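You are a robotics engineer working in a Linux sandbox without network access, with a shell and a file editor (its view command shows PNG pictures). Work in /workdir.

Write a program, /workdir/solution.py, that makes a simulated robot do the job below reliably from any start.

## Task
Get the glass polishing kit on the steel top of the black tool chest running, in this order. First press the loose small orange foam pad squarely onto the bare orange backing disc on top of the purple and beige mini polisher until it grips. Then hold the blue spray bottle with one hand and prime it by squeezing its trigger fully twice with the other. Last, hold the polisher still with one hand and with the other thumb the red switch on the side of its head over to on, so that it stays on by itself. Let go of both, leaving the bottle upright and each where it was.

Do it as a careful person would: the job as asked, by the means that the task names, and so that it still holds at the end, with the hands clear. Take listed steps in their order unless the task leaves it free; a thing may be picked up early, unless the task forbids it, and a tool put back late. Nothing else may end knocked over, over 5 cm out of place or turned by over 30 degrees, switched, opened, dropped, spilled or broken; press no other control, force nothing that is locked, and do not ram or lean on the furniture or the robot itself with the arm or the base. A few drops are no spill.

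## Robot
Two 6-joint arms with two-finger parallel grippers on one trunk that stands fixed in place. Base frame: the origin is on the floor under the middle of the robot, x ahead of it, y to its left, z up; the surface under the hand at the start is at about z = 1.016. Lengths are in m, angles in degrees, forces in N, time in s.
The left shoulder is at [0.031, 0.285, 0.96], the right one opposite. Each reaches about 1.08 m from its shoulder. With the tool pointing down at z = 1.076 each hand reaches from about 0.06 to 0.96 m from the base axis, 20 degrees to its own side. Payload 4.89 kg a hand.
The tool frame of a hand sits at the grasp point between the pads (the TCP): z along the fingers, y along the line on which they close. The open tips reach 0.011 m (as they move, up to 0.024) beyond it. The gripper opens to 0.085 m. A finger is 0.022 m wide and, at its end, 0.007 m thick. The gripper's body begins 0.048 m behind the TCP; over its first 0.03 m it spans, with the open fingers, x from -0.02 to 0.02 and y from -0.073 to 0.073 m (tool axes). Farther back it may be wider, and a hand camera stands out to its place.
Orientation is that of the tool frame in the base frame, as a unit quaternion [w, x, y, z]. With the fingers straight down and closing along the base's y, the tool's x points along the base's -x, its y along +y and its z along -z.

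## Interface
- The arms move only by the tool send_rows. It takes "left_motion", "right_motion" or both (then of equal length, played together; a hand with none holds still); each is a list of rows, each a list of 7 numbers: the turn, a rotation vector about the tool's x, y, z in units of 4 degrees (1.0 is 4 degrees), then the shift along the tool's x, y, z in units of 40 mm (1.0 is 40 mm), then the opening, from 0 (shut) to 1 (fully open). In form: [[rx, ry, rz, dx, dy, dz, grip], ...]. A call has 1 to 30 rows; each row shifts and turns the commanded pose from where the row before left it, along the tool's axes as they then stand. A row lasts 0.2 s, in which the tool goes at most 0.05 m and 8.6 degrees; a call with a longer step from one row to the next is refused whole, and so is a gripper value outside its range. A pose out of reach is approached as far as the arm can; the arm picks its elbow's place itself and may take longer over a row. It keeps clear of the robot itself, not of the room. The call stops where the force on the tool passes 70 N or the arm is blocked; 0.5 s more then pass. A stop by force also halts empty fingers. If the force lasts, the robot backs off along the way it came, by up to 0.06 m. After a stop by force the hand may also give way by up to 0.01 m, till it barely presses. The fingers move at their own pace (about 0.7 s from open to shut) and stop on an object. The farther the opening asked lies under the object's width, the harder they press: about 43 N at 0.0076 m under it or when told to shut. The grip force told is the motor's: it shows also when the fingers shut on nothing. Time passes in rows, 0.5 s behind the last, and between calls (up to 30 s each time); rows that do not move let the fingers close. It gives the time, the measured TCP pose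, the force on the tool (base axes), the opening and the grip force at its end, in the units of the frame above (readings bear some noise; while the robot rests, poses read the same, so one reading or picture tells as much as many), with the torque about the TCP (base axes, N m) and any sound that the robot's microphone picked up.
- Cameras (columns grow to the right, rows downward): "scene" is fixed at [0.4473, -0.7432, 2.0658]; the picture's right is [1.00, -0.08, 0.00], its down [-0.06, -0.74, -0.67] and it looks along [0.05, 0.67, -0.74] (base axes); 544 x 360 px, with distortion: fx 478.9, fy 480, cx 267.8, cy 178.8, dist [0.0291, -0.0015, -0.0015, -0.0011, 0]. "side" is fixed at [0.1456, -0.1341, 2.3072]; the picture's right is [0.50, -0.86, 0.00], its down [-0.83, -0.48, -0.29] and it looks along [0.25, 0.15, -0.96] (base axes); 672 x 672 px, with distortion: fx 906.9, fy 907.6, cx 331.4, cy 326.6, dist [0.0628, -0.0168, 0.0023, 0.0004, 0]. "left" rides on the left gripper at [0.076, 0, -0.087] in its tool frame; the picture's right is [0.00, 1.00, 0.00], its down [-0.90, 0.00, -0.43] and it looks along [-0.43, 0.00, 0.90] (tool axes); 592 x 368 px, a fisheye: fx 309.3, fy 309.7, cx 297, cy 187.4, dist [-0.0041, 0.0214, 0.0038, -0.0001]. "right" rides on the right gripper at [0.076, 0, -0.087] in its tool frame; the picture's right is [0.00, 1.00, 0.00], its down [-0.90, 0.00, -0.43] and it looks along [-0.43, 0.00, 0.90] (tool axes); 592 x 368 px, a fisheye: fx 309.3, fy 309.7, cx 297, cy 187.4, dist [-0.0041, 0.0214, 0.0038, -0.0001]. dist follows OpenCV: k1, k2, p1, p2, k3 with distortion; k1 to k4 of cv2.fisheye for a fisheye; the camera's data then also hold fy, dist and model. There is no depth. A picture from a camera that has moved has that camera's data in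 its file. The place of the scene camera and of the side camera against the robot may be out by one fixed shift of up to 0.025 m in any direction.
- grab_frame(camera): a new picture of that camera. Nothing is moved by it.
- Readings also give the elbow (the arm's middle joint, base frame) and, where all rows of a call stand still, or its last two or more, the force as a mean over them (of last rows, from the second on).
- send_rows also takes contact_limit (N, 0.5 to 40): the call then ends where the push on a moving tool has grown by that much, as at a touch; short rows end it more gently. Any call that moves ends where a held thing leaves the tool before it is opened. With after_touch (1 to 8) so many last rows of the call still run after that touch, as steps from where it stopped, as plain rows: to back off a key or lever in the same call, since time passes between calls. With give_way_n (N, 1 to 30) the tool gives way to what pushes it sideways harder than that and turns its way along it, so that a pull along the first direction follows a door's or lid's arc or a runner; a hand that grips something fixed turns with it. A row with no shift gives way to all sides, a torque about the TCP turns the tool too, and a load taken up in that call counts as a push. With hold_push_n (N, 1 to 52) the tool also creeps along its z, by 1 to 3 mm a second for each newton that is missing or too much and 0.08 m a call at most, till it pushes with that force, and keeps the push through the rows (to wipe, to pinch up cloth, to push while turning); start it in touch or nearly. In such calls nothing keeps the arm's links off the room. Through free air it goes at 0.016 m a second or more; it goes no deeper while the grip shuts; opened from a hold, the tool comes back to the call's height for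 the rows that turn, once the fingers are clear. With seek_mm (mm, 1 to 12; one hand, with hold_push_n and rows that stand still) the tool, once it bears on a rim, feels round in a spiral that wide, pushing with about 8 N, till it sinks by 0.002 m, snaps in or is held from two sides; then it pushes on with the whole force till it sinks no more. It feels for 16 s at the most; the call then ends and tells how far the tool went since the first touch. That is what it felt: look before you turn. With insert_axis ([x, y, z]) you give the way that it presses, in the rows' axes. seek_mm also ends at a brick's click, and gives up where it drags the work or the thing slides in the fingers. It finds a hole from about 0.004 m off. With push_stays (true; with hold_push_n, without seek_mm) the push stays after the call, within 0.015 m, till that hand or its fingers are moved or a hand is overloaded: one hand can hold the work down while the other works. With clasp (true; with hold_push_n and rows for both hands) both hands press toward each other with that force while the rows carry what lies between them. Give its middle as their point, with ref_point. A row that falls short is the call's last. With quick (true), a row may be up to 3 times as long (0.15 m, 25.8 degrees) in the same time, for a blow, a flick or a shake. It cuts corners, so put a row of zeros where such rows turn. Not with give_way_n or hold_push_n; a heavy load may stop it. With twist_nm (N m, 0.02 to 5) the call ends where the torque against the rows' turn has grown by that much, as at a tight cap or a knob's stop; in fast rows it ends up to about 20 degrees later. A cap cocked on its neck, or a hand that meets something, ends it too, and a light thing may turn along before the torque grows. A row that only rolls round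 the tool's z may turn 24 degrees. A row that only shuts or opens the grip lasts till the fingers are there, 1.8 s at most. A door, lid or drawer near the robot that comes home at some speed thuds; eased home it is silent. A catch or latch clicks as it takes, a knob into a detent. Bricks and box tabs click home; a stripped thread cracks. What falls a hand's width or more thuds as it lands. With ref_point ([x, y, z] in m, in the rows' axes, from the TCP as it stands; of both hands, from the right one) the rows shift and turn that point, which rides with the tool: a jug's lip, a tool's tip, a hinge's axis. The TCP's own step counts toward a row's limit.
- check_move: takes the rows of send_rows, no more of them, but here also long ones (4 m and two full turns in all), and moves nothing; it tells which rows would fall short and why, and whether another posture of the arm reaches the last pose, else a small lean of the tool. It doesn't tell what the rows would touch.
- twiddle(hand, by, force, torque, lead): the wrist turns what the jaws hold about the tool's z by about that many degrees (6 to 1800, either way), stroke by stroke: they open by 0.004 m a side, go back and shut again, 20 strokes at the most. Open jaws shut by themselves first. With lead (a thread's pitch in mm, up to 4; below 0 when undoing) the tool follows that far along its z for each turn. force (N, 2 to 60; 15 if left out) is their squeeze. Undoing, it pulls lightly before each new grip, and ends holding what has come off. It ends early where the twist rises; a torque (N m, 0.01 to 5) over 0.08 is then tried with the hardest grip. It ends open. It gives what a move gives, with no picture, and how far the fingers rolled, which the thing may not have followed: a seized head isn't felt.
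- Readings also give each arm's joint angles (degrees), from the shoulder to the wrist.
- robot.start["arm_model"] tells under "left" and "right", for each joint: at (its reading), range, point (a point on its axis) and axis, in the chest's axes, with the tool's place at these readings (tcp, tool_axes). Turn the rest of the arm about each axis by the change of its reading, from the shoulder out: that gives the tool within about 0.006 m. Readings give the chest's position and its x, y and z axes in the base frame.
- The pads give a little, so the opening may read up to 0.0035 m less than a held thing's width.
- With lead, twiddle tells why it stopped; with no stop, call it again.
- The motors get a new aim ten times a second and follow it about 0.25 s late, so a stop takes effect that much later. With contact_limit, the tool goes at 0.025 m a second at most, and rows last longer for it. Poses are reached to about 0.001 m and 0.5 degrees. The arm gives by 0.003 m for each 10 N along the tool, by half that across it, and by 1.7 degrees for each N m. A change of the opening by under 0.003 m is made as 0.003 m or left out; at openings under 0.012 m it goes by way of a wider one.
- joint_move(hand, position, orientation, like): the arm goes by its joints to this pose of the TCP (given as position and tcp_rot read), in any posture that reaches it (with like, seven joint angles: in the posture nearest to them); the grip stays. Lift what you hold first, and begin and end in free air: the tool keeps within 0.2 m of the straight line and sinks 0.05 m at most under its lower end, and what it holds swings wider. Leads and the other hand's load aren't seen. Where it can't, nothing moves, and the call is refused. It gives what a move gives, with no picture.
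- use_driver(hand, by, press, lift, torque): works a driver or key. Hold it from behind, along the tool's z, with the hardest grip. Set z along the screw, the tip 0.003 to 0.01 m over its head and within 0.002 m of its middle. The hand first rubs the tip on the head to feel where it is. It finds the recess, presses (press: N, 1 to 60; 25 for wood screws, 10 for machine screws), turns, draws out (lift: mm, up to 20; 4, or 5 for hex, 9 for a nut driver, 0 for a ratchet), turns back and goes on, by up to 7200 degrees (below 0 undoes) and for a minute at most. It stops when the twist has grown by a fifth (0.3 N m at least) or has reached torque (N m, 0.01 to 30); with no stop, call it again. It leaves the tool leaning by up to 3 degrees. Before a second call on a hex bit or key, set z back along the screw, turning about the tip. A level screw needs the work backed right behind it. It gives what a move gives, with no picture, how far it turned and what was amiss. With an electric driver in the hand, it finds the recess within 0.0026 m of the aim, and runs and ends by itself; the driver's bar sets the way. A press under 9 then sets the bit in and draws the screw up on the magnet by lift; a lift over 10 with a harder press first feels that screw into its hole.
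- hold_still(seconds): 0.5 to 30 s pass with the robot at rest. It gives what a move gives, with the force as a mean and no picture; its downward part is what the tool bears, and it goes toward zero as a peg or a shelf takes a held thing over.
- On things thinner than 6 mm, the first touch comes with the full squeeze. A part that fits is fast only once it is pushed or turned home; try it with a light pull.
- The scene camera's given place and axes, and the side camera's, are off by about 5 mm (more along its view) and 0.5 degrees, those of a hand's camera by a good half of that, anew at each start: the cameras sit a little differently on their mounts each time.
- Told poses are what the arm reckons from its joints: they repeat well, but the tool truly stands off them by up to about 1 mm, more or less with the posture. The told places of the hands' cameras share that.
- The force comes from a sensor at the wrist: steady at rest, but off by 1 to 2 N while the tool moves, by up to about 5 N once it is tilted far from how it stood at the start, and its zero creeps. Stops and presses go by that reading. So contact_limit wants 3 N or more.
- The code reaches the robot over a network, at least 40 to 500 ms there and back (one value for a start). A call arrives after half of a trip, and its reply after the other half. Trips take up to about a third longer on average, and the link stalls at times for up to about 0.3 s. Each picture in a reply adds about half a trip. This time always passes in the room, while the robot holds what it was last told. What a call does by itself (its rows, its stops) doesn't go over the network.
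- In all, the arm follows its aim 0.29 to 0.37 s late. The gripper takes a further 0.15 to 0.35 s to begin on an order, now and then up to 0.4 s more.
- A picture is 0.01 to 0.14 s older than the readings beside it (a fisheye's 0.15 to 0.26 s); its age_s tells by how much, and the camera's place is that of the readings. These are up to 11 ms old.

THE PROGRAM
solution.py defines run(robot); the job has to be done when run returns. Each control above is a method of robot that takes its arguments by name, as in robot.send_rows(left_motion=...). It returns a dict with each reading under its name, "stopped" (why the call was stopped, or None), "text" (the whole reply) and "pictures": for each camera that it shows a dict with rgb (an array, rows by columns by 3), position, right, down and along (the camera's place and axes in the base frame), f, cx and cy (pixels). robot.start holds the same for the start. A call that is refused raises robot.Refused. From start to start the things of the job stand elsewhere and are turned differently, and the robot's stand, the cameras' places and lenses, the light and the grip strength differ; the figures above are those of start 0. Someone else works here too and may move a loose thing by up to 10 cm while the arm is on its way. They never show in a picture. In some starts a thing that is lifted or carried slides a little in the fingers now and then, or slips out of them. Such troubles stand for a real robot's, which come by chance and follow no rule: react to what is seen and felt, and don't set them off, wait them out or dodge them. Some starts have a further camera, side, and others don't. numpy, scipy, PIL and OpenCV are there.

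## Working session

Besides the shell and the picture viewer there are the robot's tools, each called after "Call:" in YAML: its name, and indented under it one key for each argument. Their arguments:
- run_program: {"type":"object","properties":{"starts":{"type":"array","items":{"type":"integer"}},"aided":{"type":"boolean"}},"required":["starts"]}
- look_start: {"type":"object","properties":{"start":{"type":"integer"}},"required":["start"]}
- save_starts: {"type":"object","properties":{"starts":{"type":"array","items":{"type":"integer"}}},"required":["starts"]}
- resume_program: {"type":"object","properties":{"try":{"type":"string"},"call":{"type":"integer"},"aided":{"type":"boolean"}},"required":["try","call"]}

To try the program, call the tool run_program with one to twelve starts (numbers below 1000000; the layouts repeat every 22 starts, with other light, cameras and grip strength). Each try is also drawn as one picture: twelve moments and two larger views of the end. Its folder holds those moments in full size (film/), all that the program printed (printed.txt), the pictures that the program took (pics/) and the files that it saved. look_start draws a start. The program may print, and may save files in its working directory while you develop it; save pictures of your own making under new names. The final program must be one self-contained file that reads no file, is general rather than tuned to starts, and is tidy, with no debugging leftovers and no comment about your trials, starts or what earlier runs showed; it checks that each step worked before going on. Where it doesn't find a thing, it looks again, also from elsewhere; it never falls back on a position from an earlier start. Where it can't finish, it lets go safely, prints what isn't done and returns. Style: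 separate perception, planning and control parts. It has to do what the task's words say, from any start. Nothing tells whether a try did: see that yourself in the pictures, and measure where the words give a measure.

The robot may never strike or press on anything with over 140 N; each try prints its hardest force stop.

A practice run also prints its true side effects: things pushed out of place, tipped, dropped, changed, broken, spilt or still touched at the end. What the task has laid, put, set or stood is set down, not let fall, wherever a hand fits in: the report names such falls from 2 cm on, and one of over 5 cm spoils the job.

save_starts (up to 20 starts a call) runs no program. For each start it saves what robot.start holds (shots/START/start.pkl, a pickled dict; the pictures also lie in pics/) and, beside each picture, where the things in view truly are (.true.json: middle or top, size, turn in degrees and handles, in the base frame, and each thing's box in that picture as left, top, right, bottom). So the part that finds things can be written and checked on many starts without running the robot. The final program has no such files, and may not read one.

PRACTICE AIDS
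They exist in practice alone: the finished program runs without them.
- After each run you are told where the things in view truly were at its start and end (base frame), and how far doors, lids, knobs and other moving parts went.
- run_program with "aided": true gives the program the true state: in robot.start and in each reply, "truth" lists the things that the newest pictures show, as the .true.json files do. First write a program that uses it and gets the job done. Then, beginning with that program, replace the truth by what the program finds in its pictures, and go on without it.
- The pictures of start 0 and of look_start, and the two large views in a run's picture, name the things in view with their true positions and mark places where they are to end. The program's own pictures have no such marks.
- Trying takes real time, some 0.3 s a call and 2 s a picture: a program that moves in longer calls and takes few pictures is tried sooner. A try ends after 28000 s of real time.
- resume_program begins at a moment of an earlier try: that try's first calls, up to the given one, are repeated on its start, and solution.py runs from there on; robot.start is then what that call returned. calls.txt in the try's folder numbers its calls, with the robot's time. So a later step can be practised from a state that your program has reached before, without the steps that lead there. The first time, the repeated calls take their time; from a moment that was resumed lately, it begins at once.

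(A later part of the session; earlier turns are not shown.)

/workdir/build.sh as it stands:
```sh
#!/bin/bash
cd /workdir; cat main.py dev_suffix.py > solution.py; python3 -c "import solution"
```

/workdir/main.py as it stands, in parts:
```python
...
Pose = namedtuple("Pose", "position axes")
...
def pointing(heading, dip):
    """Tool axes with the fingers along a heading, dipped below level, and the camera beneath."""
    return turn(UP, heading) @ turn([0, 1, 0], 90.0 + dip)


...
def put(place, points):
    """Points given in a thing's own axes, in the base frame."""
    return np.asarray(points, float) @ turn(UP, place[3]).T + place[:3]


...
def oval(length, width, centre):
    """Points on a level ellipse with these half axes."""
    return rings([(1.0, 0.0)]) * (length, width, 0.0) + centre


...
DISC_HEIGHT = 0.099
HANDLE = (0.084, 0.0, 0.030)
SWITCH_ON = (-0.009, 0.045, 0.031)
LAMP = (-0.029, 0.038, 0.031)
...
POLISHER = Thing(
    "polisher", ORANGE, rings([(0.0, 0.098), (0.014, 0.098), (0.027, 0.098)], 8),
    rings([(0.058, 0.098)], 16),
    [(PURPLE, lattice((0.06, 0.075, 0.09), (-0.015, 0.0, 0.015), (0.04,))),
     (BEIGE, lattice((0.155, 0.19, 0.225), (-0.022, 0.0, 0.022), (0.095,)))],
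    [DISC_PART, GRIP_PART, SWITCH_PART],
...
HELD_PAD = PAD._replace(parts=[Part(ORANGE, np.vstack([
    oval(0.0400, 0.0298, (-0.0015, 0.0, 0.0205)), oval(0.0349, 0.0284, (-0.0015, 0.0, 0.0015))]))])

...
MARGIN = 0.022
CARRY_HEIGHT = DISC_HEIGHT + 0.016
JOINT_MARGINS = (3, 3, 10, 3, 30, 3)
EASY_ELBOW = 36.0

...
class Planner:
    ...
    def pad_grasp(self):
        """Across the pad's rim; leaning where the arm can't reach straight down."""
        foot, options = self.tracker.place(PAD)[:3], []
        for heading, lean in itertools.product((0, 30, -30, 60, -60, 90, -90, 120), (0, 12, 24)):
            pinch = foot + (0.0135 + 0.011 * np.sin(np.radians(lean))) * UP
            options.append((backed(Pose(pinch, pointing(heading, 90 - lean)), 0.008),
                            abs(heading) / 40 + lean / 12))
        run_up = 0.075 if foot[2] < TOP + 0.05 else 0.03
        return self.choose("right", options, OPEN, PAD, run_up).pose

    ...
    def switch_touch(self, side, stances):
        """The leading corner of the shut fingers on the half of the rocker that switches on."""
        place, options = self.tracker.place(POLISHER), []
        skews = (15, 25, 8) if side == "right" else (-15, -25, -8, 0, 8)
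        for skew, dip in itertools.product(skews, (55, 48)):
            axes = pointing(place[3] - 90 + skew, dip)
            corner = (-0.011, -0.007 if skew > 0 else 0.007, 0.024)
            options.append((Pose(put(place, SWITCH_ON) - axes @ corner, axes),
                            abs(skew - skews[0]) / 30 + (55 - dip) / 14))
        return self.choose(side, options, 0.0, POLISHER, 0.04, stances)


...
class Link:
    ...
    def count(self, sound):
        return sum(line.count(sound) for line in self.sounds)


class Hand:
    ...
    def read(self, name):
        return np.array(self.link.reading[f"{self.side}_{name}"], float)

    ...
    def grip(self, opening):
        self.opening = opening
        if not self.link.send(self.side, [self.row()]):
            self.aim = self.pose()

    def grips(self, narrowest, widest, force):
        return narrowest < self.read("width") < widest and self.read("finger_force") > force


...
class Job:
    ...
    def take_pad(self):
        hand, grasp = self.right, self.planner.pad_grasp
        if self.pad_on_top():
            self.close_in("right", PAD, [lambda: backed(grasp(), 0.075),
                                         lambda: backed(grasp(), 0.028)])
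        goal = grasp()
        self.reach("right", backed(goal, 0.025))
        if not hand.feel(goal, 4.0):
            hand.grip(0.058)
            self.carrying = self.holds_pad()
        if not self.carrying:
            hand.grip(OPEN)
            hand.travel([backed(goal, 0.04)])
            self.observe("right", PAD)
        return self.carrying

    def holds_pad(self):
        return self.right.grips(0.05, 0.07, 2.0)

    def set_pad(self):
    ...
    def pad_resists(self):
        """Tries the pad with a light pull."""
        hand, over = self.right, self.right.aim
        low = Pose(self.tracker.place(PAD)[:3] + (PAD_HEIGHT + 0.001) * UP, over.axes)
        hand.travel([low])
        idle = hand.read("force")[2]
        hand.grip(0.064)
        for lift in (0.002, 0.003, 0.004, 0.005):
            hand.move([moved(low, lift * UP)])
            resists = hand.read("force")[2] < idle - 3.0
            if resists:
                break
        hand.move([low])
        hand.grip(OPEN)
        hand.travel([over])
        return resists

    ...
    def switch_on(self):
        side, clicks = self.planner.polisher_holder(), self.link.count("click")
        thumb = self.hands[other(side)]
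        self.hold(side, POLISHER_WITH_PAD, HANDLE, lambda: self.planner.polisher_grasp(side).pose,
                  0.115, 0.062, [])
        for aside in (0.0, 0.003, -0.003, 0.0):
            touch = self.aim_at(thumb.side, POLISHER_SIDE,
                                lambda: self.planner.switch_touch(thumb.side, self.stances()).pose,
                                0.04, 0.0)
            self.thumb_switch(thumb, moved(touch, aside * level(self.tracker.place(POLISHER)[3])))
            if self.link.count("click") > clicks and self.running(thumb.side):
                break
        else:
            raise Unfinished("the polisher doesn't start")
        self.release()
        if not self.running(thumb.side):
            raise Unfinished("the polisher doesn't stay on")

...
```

View /workdir/runs/013_start22006/film.png

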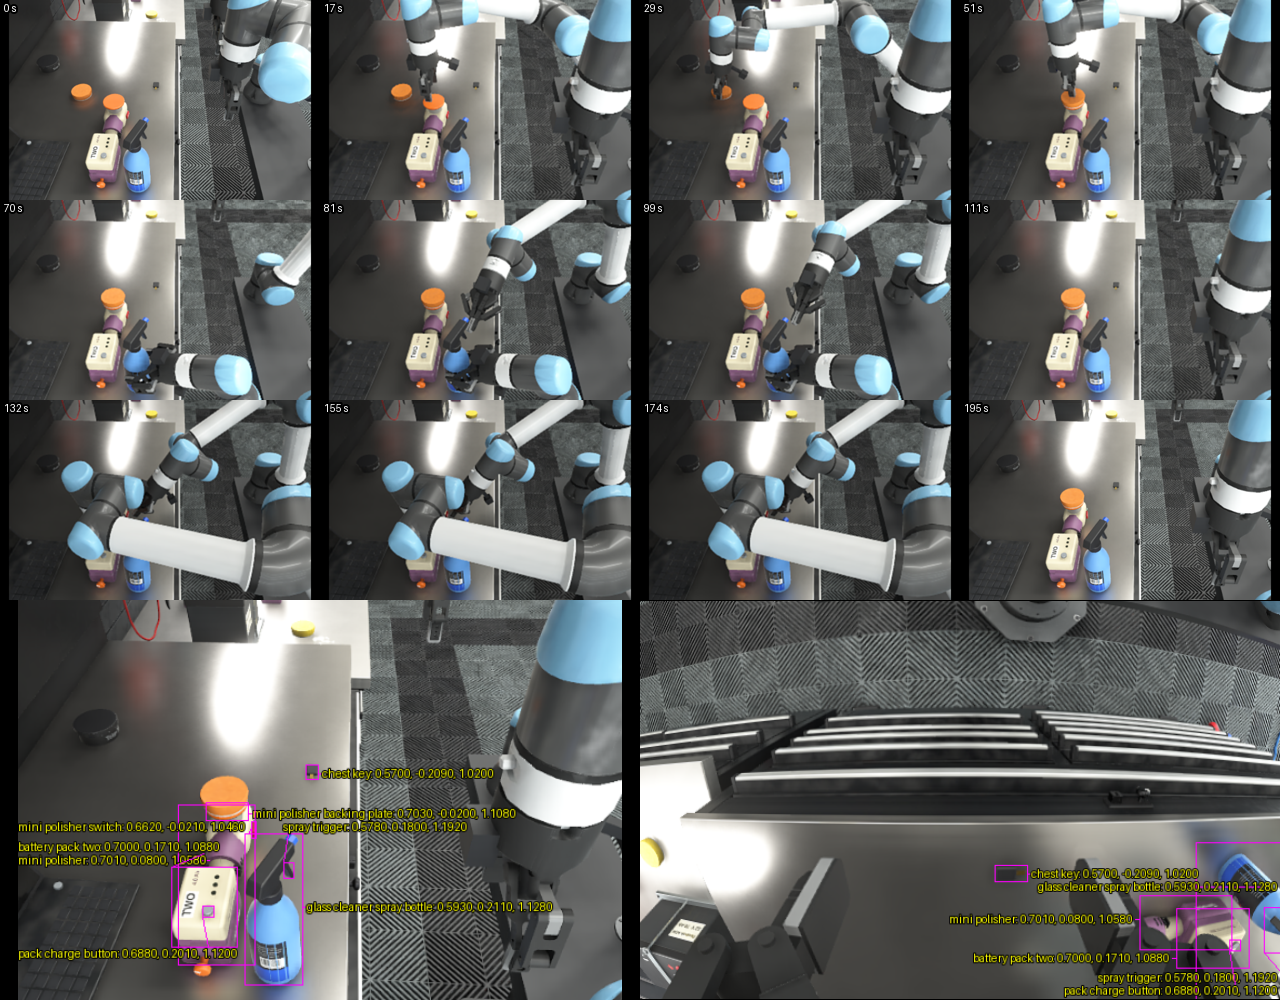

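```bash
cd /workdir && cp main.py main_v4.py && python3 - <<'E'
s=open('main.py').read()
def rep(a,b):
    global s
    assert s.count(a)==1,(s.count(a),a)
    s=s.replace(a,b)
rep("SWITCH_ON = (-0.009, 0.045, 0.031)","SWITCH_ON = (-0.012, 0.045, 0.031)")
rep('''        """The leading corner of the shut fingers on the half of the rocker that switches on."""
        place, options = self.tracker.place(POLISHER), []
        skews = (15, 25, 8) if side == "right" else (-15, -25, -8, 0, 8)
        for skew, dip in itertools.product(skews, (55, 48)):
            axes = pointing(place[3] - 90 + skew, dip)
            corner = (-0.011, -0.007 if skew > 0 else 0.007, 0.024)
            options.append((Pose(put(place, SWITCH_ON) - axes @ corner, axes),
                            abs(skew - skews[0]) / 30 + (55 - dip) / 14))
''','''        """The shut fingers' upper edge on the end of the rocker that switches on.

        Skewed so that its outer corner leads, the edge has the most leverage and can't slide off.
        """
        place, options = self.tracker.place(POLISHER), []
        for skew, dip in itertools.product((15, 8, 25, 0, -15), (55, 48)):
            axes = pointing(place[3] - 90 + skew, dip)
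            edge = (-0.011, np.interp(skew, (-15, 0, 8), (0.0025, -0.002, -0.007)), 0.024)
            options.append((Pose(put(place, SWITCH_ON) - axes @ edge, axes),
                            abs(skew - 13) / 30 + (skew < 0) + (55 - dip) / 14))
''')
rep("for aside in (0.0, 0.003, -0.003, 0.0):","for aside in (0.0, -0.003, 0.003, 0.0):")
rep("CARRY_HEIGHT = DISC_HEIGHT + 0.016\n","CARRY_HEIGHT = DISC_HEIGHT + 0.016\nPAD_GRIP = 0.050\n")
rep("hand.grip(0.058)","hand.grip(PAD_GRIP)")
rep("hand.grip(0.064)","hand.grip(PAD_GRIP)")
rep("(0.0135 + 0.011 * np.sin","(0.0145 + 0.011 * np.sin")
rep('''        return self.right.grips(0.05, 0.07, 2.0)
''','''        """Whether the fingers feel the pad; a reading that says no is taken again."""
        if not self.right.grips(0.046, 0.068, 4.0):
            self.right.grip(PAD_GRIP)
        return self.right.grips(0.046, 0.068, 4.0)
''')
rep("oval(0.0400, 0.0298, (-0.0015, 0.0, 0.0205)), oval(0.0349, 0.0284, (-0.0015, 0.0, 0.0015))","oval(0.0400, 0.0263, (-0.0015, 0.0, 0.0205)), oval(0.0349, 0.0251, (-0.0015, 0.0, 0.0015))")
open('main.py','w').write(s)
E
./build.sh; cat t_plan.py; cat plan_all.sh; cat t_held.py
```

```text
import main as M, camlib as C, numpy as np, time, sys, cv2
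from scipy.spatial.transform import Rotation
from t_spot import true_places
np.set_printoptions(precision=3,suppress=True,linewidth=200)
class Fake:
    class Refused(Exception): pass
    def __init__(s,d):
        s.start=d; s.r=dict(d); s.arm={h:M.Arm(d['arm_model'][h],d) for h in M.SIDES}; s.q={h:s.arm[h].rest.copy() for h in M.SIDES}
        s.aim={}; s.t=0; s.trace=[]
        for h in M.SIDES:
            w,x,y,z=d[h+'_tcp_rot']; s.aim[h]=M.Pose(np.array(d[h+'_position']),Rotation.from_quat([x,y,z,w]).as_matrix())
    def send_rows(s,contact_limit=None,**k):
        (name,rows),=k.items(); h=name[:-7]; r=s.r=dict(s.r); r['stopped']=None; r['text']=''; assert len(rows)<=30
        if contact_limit==3.0: rows=rows[:10]; r['stopped']='x'
        if contact_limit==22.0: rows=rows[:10]; r['stopped']='x'; r['text']='heard: snap'
        if contact_limit==26.0: r['stopped']='x'; r['text']='heard: click'
        if contact_limit==10.0: r['text']='heard: click'
        for row in rows:
            p,R=s.aim[h]; assert np.linalg.norm(row[:3])*4<8.6 and np.linalg.norm(row[3:6])*.04<.05 and 0<=row[6]<=1
            s.aim[h]=M.Pose(p+R@np.array(row[3:6])*.04,R@cv2.Rodrigues(np.radians(np.array(row[:3])*4))[0])
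            q=s.arm[h].solve(s.q[h],s.aim[h]); assert q is not None,'ik'; s.q[h]=q; s.t+=.2
        s.t+=.8; o=rows[-1][6]*.085; r[h+'_width']=o if o>.08 or o==0 else o+(.002 if abs(o-.058)<1e-4 else .009); r[h+'_finger_force']=0 if o>.08 else 30
        r[h+'_position']=s.aim[h].position; x,y,z,w=Rotation.from_matrix(s.aim[h].axes).as_quat(); r[h+'_tcp_rot']=[w,x,y,z]; r[h+'_joint angles']=np.insert(s.q[h],2,0)
        return r
def desc(p):
    z=p.axes[:,2]; return 'az%4.0f dip%3.0f'%(np.degrees(np.arctan2(z[1],z[0])),np.degrees(np.arcsin(-z[2])))+' cam%+.0f'%p.axes[1,0]
def trial(s,T,verbose=False):
    f=Fake(C.start(s)); J=M.Job(f); log=[]
    def find(th,views): J.tracker.reset(th,T[th.name],.015); return True
    def observe(side,th):
        pl=T[th.name] if th is not M.PAD or J.tracker.place(th)[2]<M.TOP+.05 else T['polisher']+(0,0,.099,0)
        J.tracker.reset(th,pl,.001,1); return 1
    M.held_pad_shift=lambda v,p:np.zeros(3); J.tracker.apparent=lambda v,p:p; J.find=find; J.observe=observe; J.running=lambda s:True; J.link.view=lambda c:None
    route=J.planner.route; choose=J.planner.choose; picks={}
    def route2(side,st,goal,laden=False):
        t0=time.time(); c=route(side,st,goal,laden); dt=time.time()-t0
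        if c is None: log.append(('NOWAY',side,goal.position,desc(goal))); return c
        tr=[st[side].joints]
        for k in c: tr+=J.planner.arms[side].follow(tr[-1],k)
        g=J.planner.gaps(side,st,tr,laden); names=[o[0] for o in J.planner.obstacles()]+['arm']; j=g.min(0).argmin()
        log.append((side,len(c),len(tr),names[j],round(1e3*g[:,j].min()),round(1e3*min(g[0,j],g[-1,j])),round(dt,1),goal.position)); return c
    def choose2(side,options,opening,thing,run_up,stances=None,sequel=None):
        ch=choose(side,options,opening,thing,run_up,stances,sequel); p=ch.pose; st={**(stances or {}),side:M.Stance(None,opening)}
        g=J.planner.gaps(side,st,[J.planner.posture(side,p),J.planner.posture(side,M.backed(p,run_up))],touching=thing.name).min(0); names=[o[0] for o in J.planner.obstacles()]+['arm']
        picks[side,thing.name,opening]=desc(p)+' '+' '.join('%s %d'%(n[:4],1e3*v) for n,v in zip(names,g) if v<.02); return ch
    J.planner.route=route2; J.planner.choose=choose2; t0=time.time(); msg='ok'
    try:
        ph=J.planner.polisher_holder
        def ph2():
            r=ph(); [picks.pop(k) for k in list(picks) if k[1]=='polisher']; return r
        J.planner.polisher_holder=ph2
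        for st in (J.survey,J.fit_pad,J.prime_bottle,J.switch_on,J.withdraw): st()
    except (M.Unfinished,AssertionError) as e: msg='FAIL %s %r'%(st.__name__,e)
    print(s,msg,'sim %.0f cpu %.0f'%(f.t,time.time()-t0),'bottle',T['bottle']-T['polisher']*(1,1,1,0))
    print('    ',' | '.join('%s-%s %s'%(k[0][0],k[1][:3],v) for k,v in picks.items() if verbose or k[1]!='pad'))
    for l in log:
        if verbose or l[0]=='NOWAY' or l[4]<min(15,l[5]-3): print('       ',l)
    return msg
if __name__=='__main__':
    for s in map(int,sys.argv[1:]): trial(s,true_places(C.truth(s)),len(sys.argv)==2)
#!/bin/bash
cd /workdir; python t_plan.py $(seq 0 2 21) > /tmp/plan0.txt 2>&1 & python t_plan.py $(seq 1 2 21) > /tmp/plan1.txt 2>&1; wait; cat /tmp/plan0.txt /tmp/plan1.txt
import cv2,sys
from data import *; from t_fit import draw, grid
from scipy.optimize import least_squares
np.set_printoptions(precision=1,suppress=True,linewidth=200)
D=[]
for run in sorted(glob.glob('runs/00[789]_*')):
    L=open(run+('/log.txt' if run[7]!='7' else '/printed.txt')).read().split('\n')
    P=lambda l:np.array(re.search(r' p\[([^\]]*)\]',l)[1].split(),float); A=lambda l,k:np.array(re.search(k+r'\[([^\]]*)\]',l)[1].split(),float)
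    i=[k for k,l in enumerate(L) if 'SEE' in l and 'carry' in L[k-1]][0]; tcp=P(L[i-1]); disc=A(L[i],'-> '); cam=A(L[i],'cam')/1e3
    pad=A([l for l in L[:i] if 'SEE' in l and 'pad/' in l][-1],'-> '); g=[l for l in L[:i] if re.search(r'take_pad right n\d+ \{',l)][-1]
    j=[k for k,l in enumerate(L) if re.search(r'set_pad right n\d+ \{',l)][0]; rel=P(L[j]); S=A([l for l in L[j:] if 'SEE' in l][0],'-> ')
    p=[l[0] for l in looks(run) if 'carry' in l[3]][0]; v=M.View('right',C.loadpic(p))
    hang=P(g)-pad[:3]; exp=np.r_[tcp-hang-v.axes@cam,0]
    D.append((run,v,exp,hang,rel,S,float(re.search(r' w([\d.]+)',L[i-1])[1])))
def thing(a,b,a2,b2,z2=.003): return M.PAD._replace(parts=[M.Part(M.ORANGE,np.vstack([M.rings([(1,0)])*(a,b,0)+(0,0,.022),M.rings([(1,0)])*(a2,b2,0)+(0,0,z2)]))])
th=thing(.040,.0315,.037,.029); E=[]
for run,v,exp,*_ in D:
    s=M.refine(v,th,exp); q,nn=M.outline(v,th.parts[0],s.place); px=v.project(M.put(s.place,q)); g=M.edges(v,M.ORANGE,px,nn,6); k=np.isfinite(g); E.append(((px+nn*g[:,None])[k],nn[k]))
def res(x):
    pts=thing(*x[:4]/1e3).parts[0].points; out=[x[4:]*np.tile([1,.3,1],len(D))*3]
    for i,((run,v,exp,*_),(e,nn)) in enumerate(zip(D,E)):
        out.append((v.project(M.put(exp+np.r_[x[4+3*i:7+3*i]/1e3,0],pts))@nn.T).max(0)-np.sum(e*nn,1))
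    return np.concatenate(out)
r=least_squares(res,np.r_[40,31.5,37,29,np.zeros(3*len(D))],loss='soft_l1',max_nfev=20); print(r.x[:4],np.median(abs(r.fun)))
th=thing(*r.x[:4]/1e3); ims=[]; R=[]
for run,v,exp,hang,rel,S,w in D:
    s=M.refine(v,th,exp); d=s.place[:3]-exp[:3]; act=(S[:3]-(rel-hang))[:2]
    print(run[5:],'inhand',d*1e3,'%.0f'%s.place[3],'actual',act*1e3,np.round(s.shown,2),w); R.append(np.r_[d*1e3,act*1e3])
    ims.append(cv2.resize(draw(v,th,s.place,name=run[-8:]),None,fx=.7,fy=.7,interpolation=cv2.INTER_AREA))
R=np.array(R); print('sd actual',R[:,3:].std(0),'mean',R[:,3:].mean(0),'sd resid',(R[:,3:]-R[:,:2]).std(0).round(2).tolist(),'mean',(R[:,3:]-R[:,:2]).mean(0))
grid(ims[:4],4,'v/a.jpg')
```

```bash
cd /workdir && sed -i 's/abs(o-.058)<1e-4/abs(o-.050)<1e-4/' t_plan.py && time ./plan_all.sh | cut -c1-330 | sed 's/l-bot az[^|]*| r-bot[^|]*|//'
```

```text
0 ok sim 122 cpu 3 bottle [ -0.126   0.325   0.    215.   ]
      l-pol az   0 dip 55 cam+0 arm 17 | r-pol az -90 dip 80 cam-1 poli 11 poli 11
2 ok sim 122 cpu 3 bottle [ -0.1     0.307   0.    285.   ]
      l-pol az   0 dip 55 cam+0 arm 16 | r-pol az -32 dip 81 cam+1 poli 8 poli 19 poli 8
4 ok sim 122 cpu 3 bottle [ -0.17    0.242   0.    287.   ]
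      r-pol az  15 dip 55 cam-0  | l-pol az -90 dip 80 cam-1 poli 11 poli 11
6 ok sim 122 cpu 4 bottle [ -0.104   0.239   0.    245.   ]
      r-pol az  15 dip 55 cam-0  | l-pol az-128 dip 77 cam-1 poli 10 poli 9 bott 2
8 ok sim 119 cpu 3 bottle [ -0.112   0.306   0.    260.   ]
      l-pol az   0 dip 48 cam+0 top 18 arm 12 | r-pol az -90 dip 80 cam-1 poli 11 poli 11
10 ok sim 122 cpu 4 bottle [ -0.133   0.342   0.    237.   ]
      l-pol az   0 dip 48 cam+0 top 18 arm 13 | r-pol az -90 dip 80 cam-1 poli 11 poli 11
12 ok sim 121 cpu 2 bottle [ -0.03    0.435   0.    256.   ]
      r-pol az  15 dip 55 cam-0  | l-pol az -90 dip 80 cam-1 poli 11 poli 11
14 ok sim 124 cpu 4 bottle [ -0.093   0.207   0.    280.   ]
      l-pol az   0 dip 48 cam+0 top 18 arm 15 | r-pol az -32 dip 81 cam+1 poli 8 poli 19 poli 8 bott 17 bott 17
16 ok sim 119 cpu 4 bottle [ -0.128   0.306   0.    235.   ]
      l-pol az   8 dip 55 cam-0  | r-pol az -90 dip 85 cam+1 poli 10 poli 19 poli 7
18 ok sim 123 cpu 4 bottle [ -0.05   0.36   0.   279.  ]
      l-pol az   0 dip 48 cam+0 top 18 arm 15 | r-pol az -32 dip 81 cam+1 poli 8 poli 19 poli 8
20 ok sim 122 cpu 4 bottle [ -0.131   0.264   0.    228.   ]
      l-pol az   8 dip 48 cam-0 top 18 arm 17 | r-pol az -90 dip 85 cam+1 poli 10 poli 19 poli 7
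1 ok sim 123 cpu 3 bottle [  0.035   0.438   0.    272.   ]
      r-pol az  15 dip 55 cam-0  | l-pol az -90 dip 80 cam-1 poli 11 poli 11
3 ok sim 120 cpu 4 bottle [ -0.14    0.282   0.    230.   ]
      l-pol az   0 dip 48 cam+0 top 18 bott 13 arm 13 | r-pol az -90 dip 80 cam-1 poli 11 poli 11
5 ok sim 120 cpu 3 bottle [ -0.126   0.277   0.    227.   ]
      l-pol az   8 dip 48 cam-0 top 18 arm 19 | r-pol az -90 dip 80 cam-1 poli 11 poli 11
7 ok sim 121 cpu 3 bottle [ -0.061   0.391   0.    269.   ]
      l-pol az   0 dip 48 cam+0 top 18 arm 13 | r-pol az -90 dip 80 cam-1 poli 11 poli 11
9 ok sim 120 cpu 2 bottle [ -0.039   0.432   0.    269.   ]
      r-pol az  15 dip 55 cam-0  | l-pol az -90 dip 80 cam-1 poli 11 poli 11
11 ok sim 120 cpu 3 bottle [ -0.171   0.305   0.    273.   ]
      l-pol az   8 dip 48 cam-0 top 18 arm 19 | r-pol az -90 dip 80 cam-1 poli 11 poli 11
13 ok sim 125 cpu 4 bottle [ -0.101   0.205   0.    282.   ]
      l-pol az   0 dip 48 cam+0 top 18 arm 15 | r-pol az -32 dip 81 cam+1 poli 8 poli 19 poli 8
15 ok sim 122 cpu 5 bottle [ -0.114   0.348   0.    252.   ]
      l-pol az -15 dip 48 cam+0 top 18 | r-pol az -52 dip 77 cam-1 poli 10 poli 8
17 ok sim 120 cpu 3 bottle [ -0.061   0.346   0.    258.   ]
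      l-pol az   0 dip 55 cam+0 arm 19 | r-pol az -90 dip 85 cam+1 poli 10 poli 19 poli 7
19 ok sim 122 cpu 3 bottle [ -0.134   0.338   0.    262.   ]
      l-pol az   0 dip 55 cam+0 arm 19 | r-pol az -90 dip 85 cam+1 poli 10 poli 19 poli 7
21 ok sim 120 cpu 2 bottle [  0.028   0.401   0.    284.   ]
      r-pol az  15 dip 55 cam-0  | l-pol az -90 dip 80 cam-1 poli 11 poli 11
real	0m37.916s
user	1m14.099s
sys	0m0.466s
```

```bash
cd /workdir && cat t_hold.py; python3 t_hold.py 6 15 2 13 14
```

```text
import main as M, camlib as C, numpy as np, itertools, sys
from main import *
from t_spot import true_places
from t_plan import desc
for s in map(int,sys.argv[1:]):
    T=true_places(C.truth(s)); tr=Tracker(); pl=Planner(C.start(s),tr)
    for th in (POLISHER_WITH_PAD,BOTTLE): tr.reset(th,T[th.name],.001,1)
    pl.note_cabinet(); names=[o[0] for o in pl.obstacles()]+['arm']
    def G(side,p,op,ru,st):
        g=pl.gaps(side,{**st,side:Stance(None,op)},[pl.posture(side,p),pl.posture(side,backed(p,ru))],touching='polisher').min(0); return ' '.join('%s %d'%(n[:3],1e3*v) for n,v in zip(names,g) if v<.02)
    o=[]
    for side in SIDES:
        g=pl.polisher_grasp(side); st={side:Stance(pl.posture(side,g.pose),.06)}; t=pl.switch_touch(other(side),st)
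        o.append('%s %.1f+%.1f %s %s; %s %s'%(side[0].upper() if side==pl.polisher_holder() else side[0],g.cost,t.cost,desc(g.pose),G(side,g.pose,OPEN,.115,{}),desc(t.pose)[:13],G(other(side),t.pose,0.,.04,st)))
    print(s,' || '.join(o))
6 L 6.8+0.1 az-128 dip 77 cam-1 pol 10 pol 9 bot 2; az  15 dip 55  || r 7.4+2.1 az -18 dip 73 cam+1 top 15 pol 4 pol 19 pol 10; az   0 dip 48 top 18 arm 9
15 l 23.9+0.1 az -90 dip 85 cam+1 pol 10 pol 19 pol 7 bot -10; az  15 dip 55  || R 5.0+2.5 az -52 dip 77 cam-1 pol 10 pol 8; az -15 dip 48 top 18
2 l 5.6+0.1 az-148 dip 81 cam+1 pol 8 pol 8 bot 6; az  15 dip 55  || R 3.7+0.5 az -32 dip 81 cam+1 pol 8 pol 19 pol 8; az   0 dip 55 arm 16
13 l 4.9+0.1 az-128 dip 77 cam-1 pol 10 pol 9 bot 16; az  15 dip 55  || R 4.3+1.1 az -32 dip 81 cam+1 pol 8 pol 19 pol 8; az   0 dip 48 top 18 arm 15
14 l 5.0+0.1 az-128 dip 77 cam-1 pol 10 pol 9 bot 15; az  15 dip 55  || R 4.4+1.1 az -32 dip 81 cam+1 pol 8 pol 19 pol 8 bot 17 bot 17; az   0 dip 48 top 18 arm 15
```

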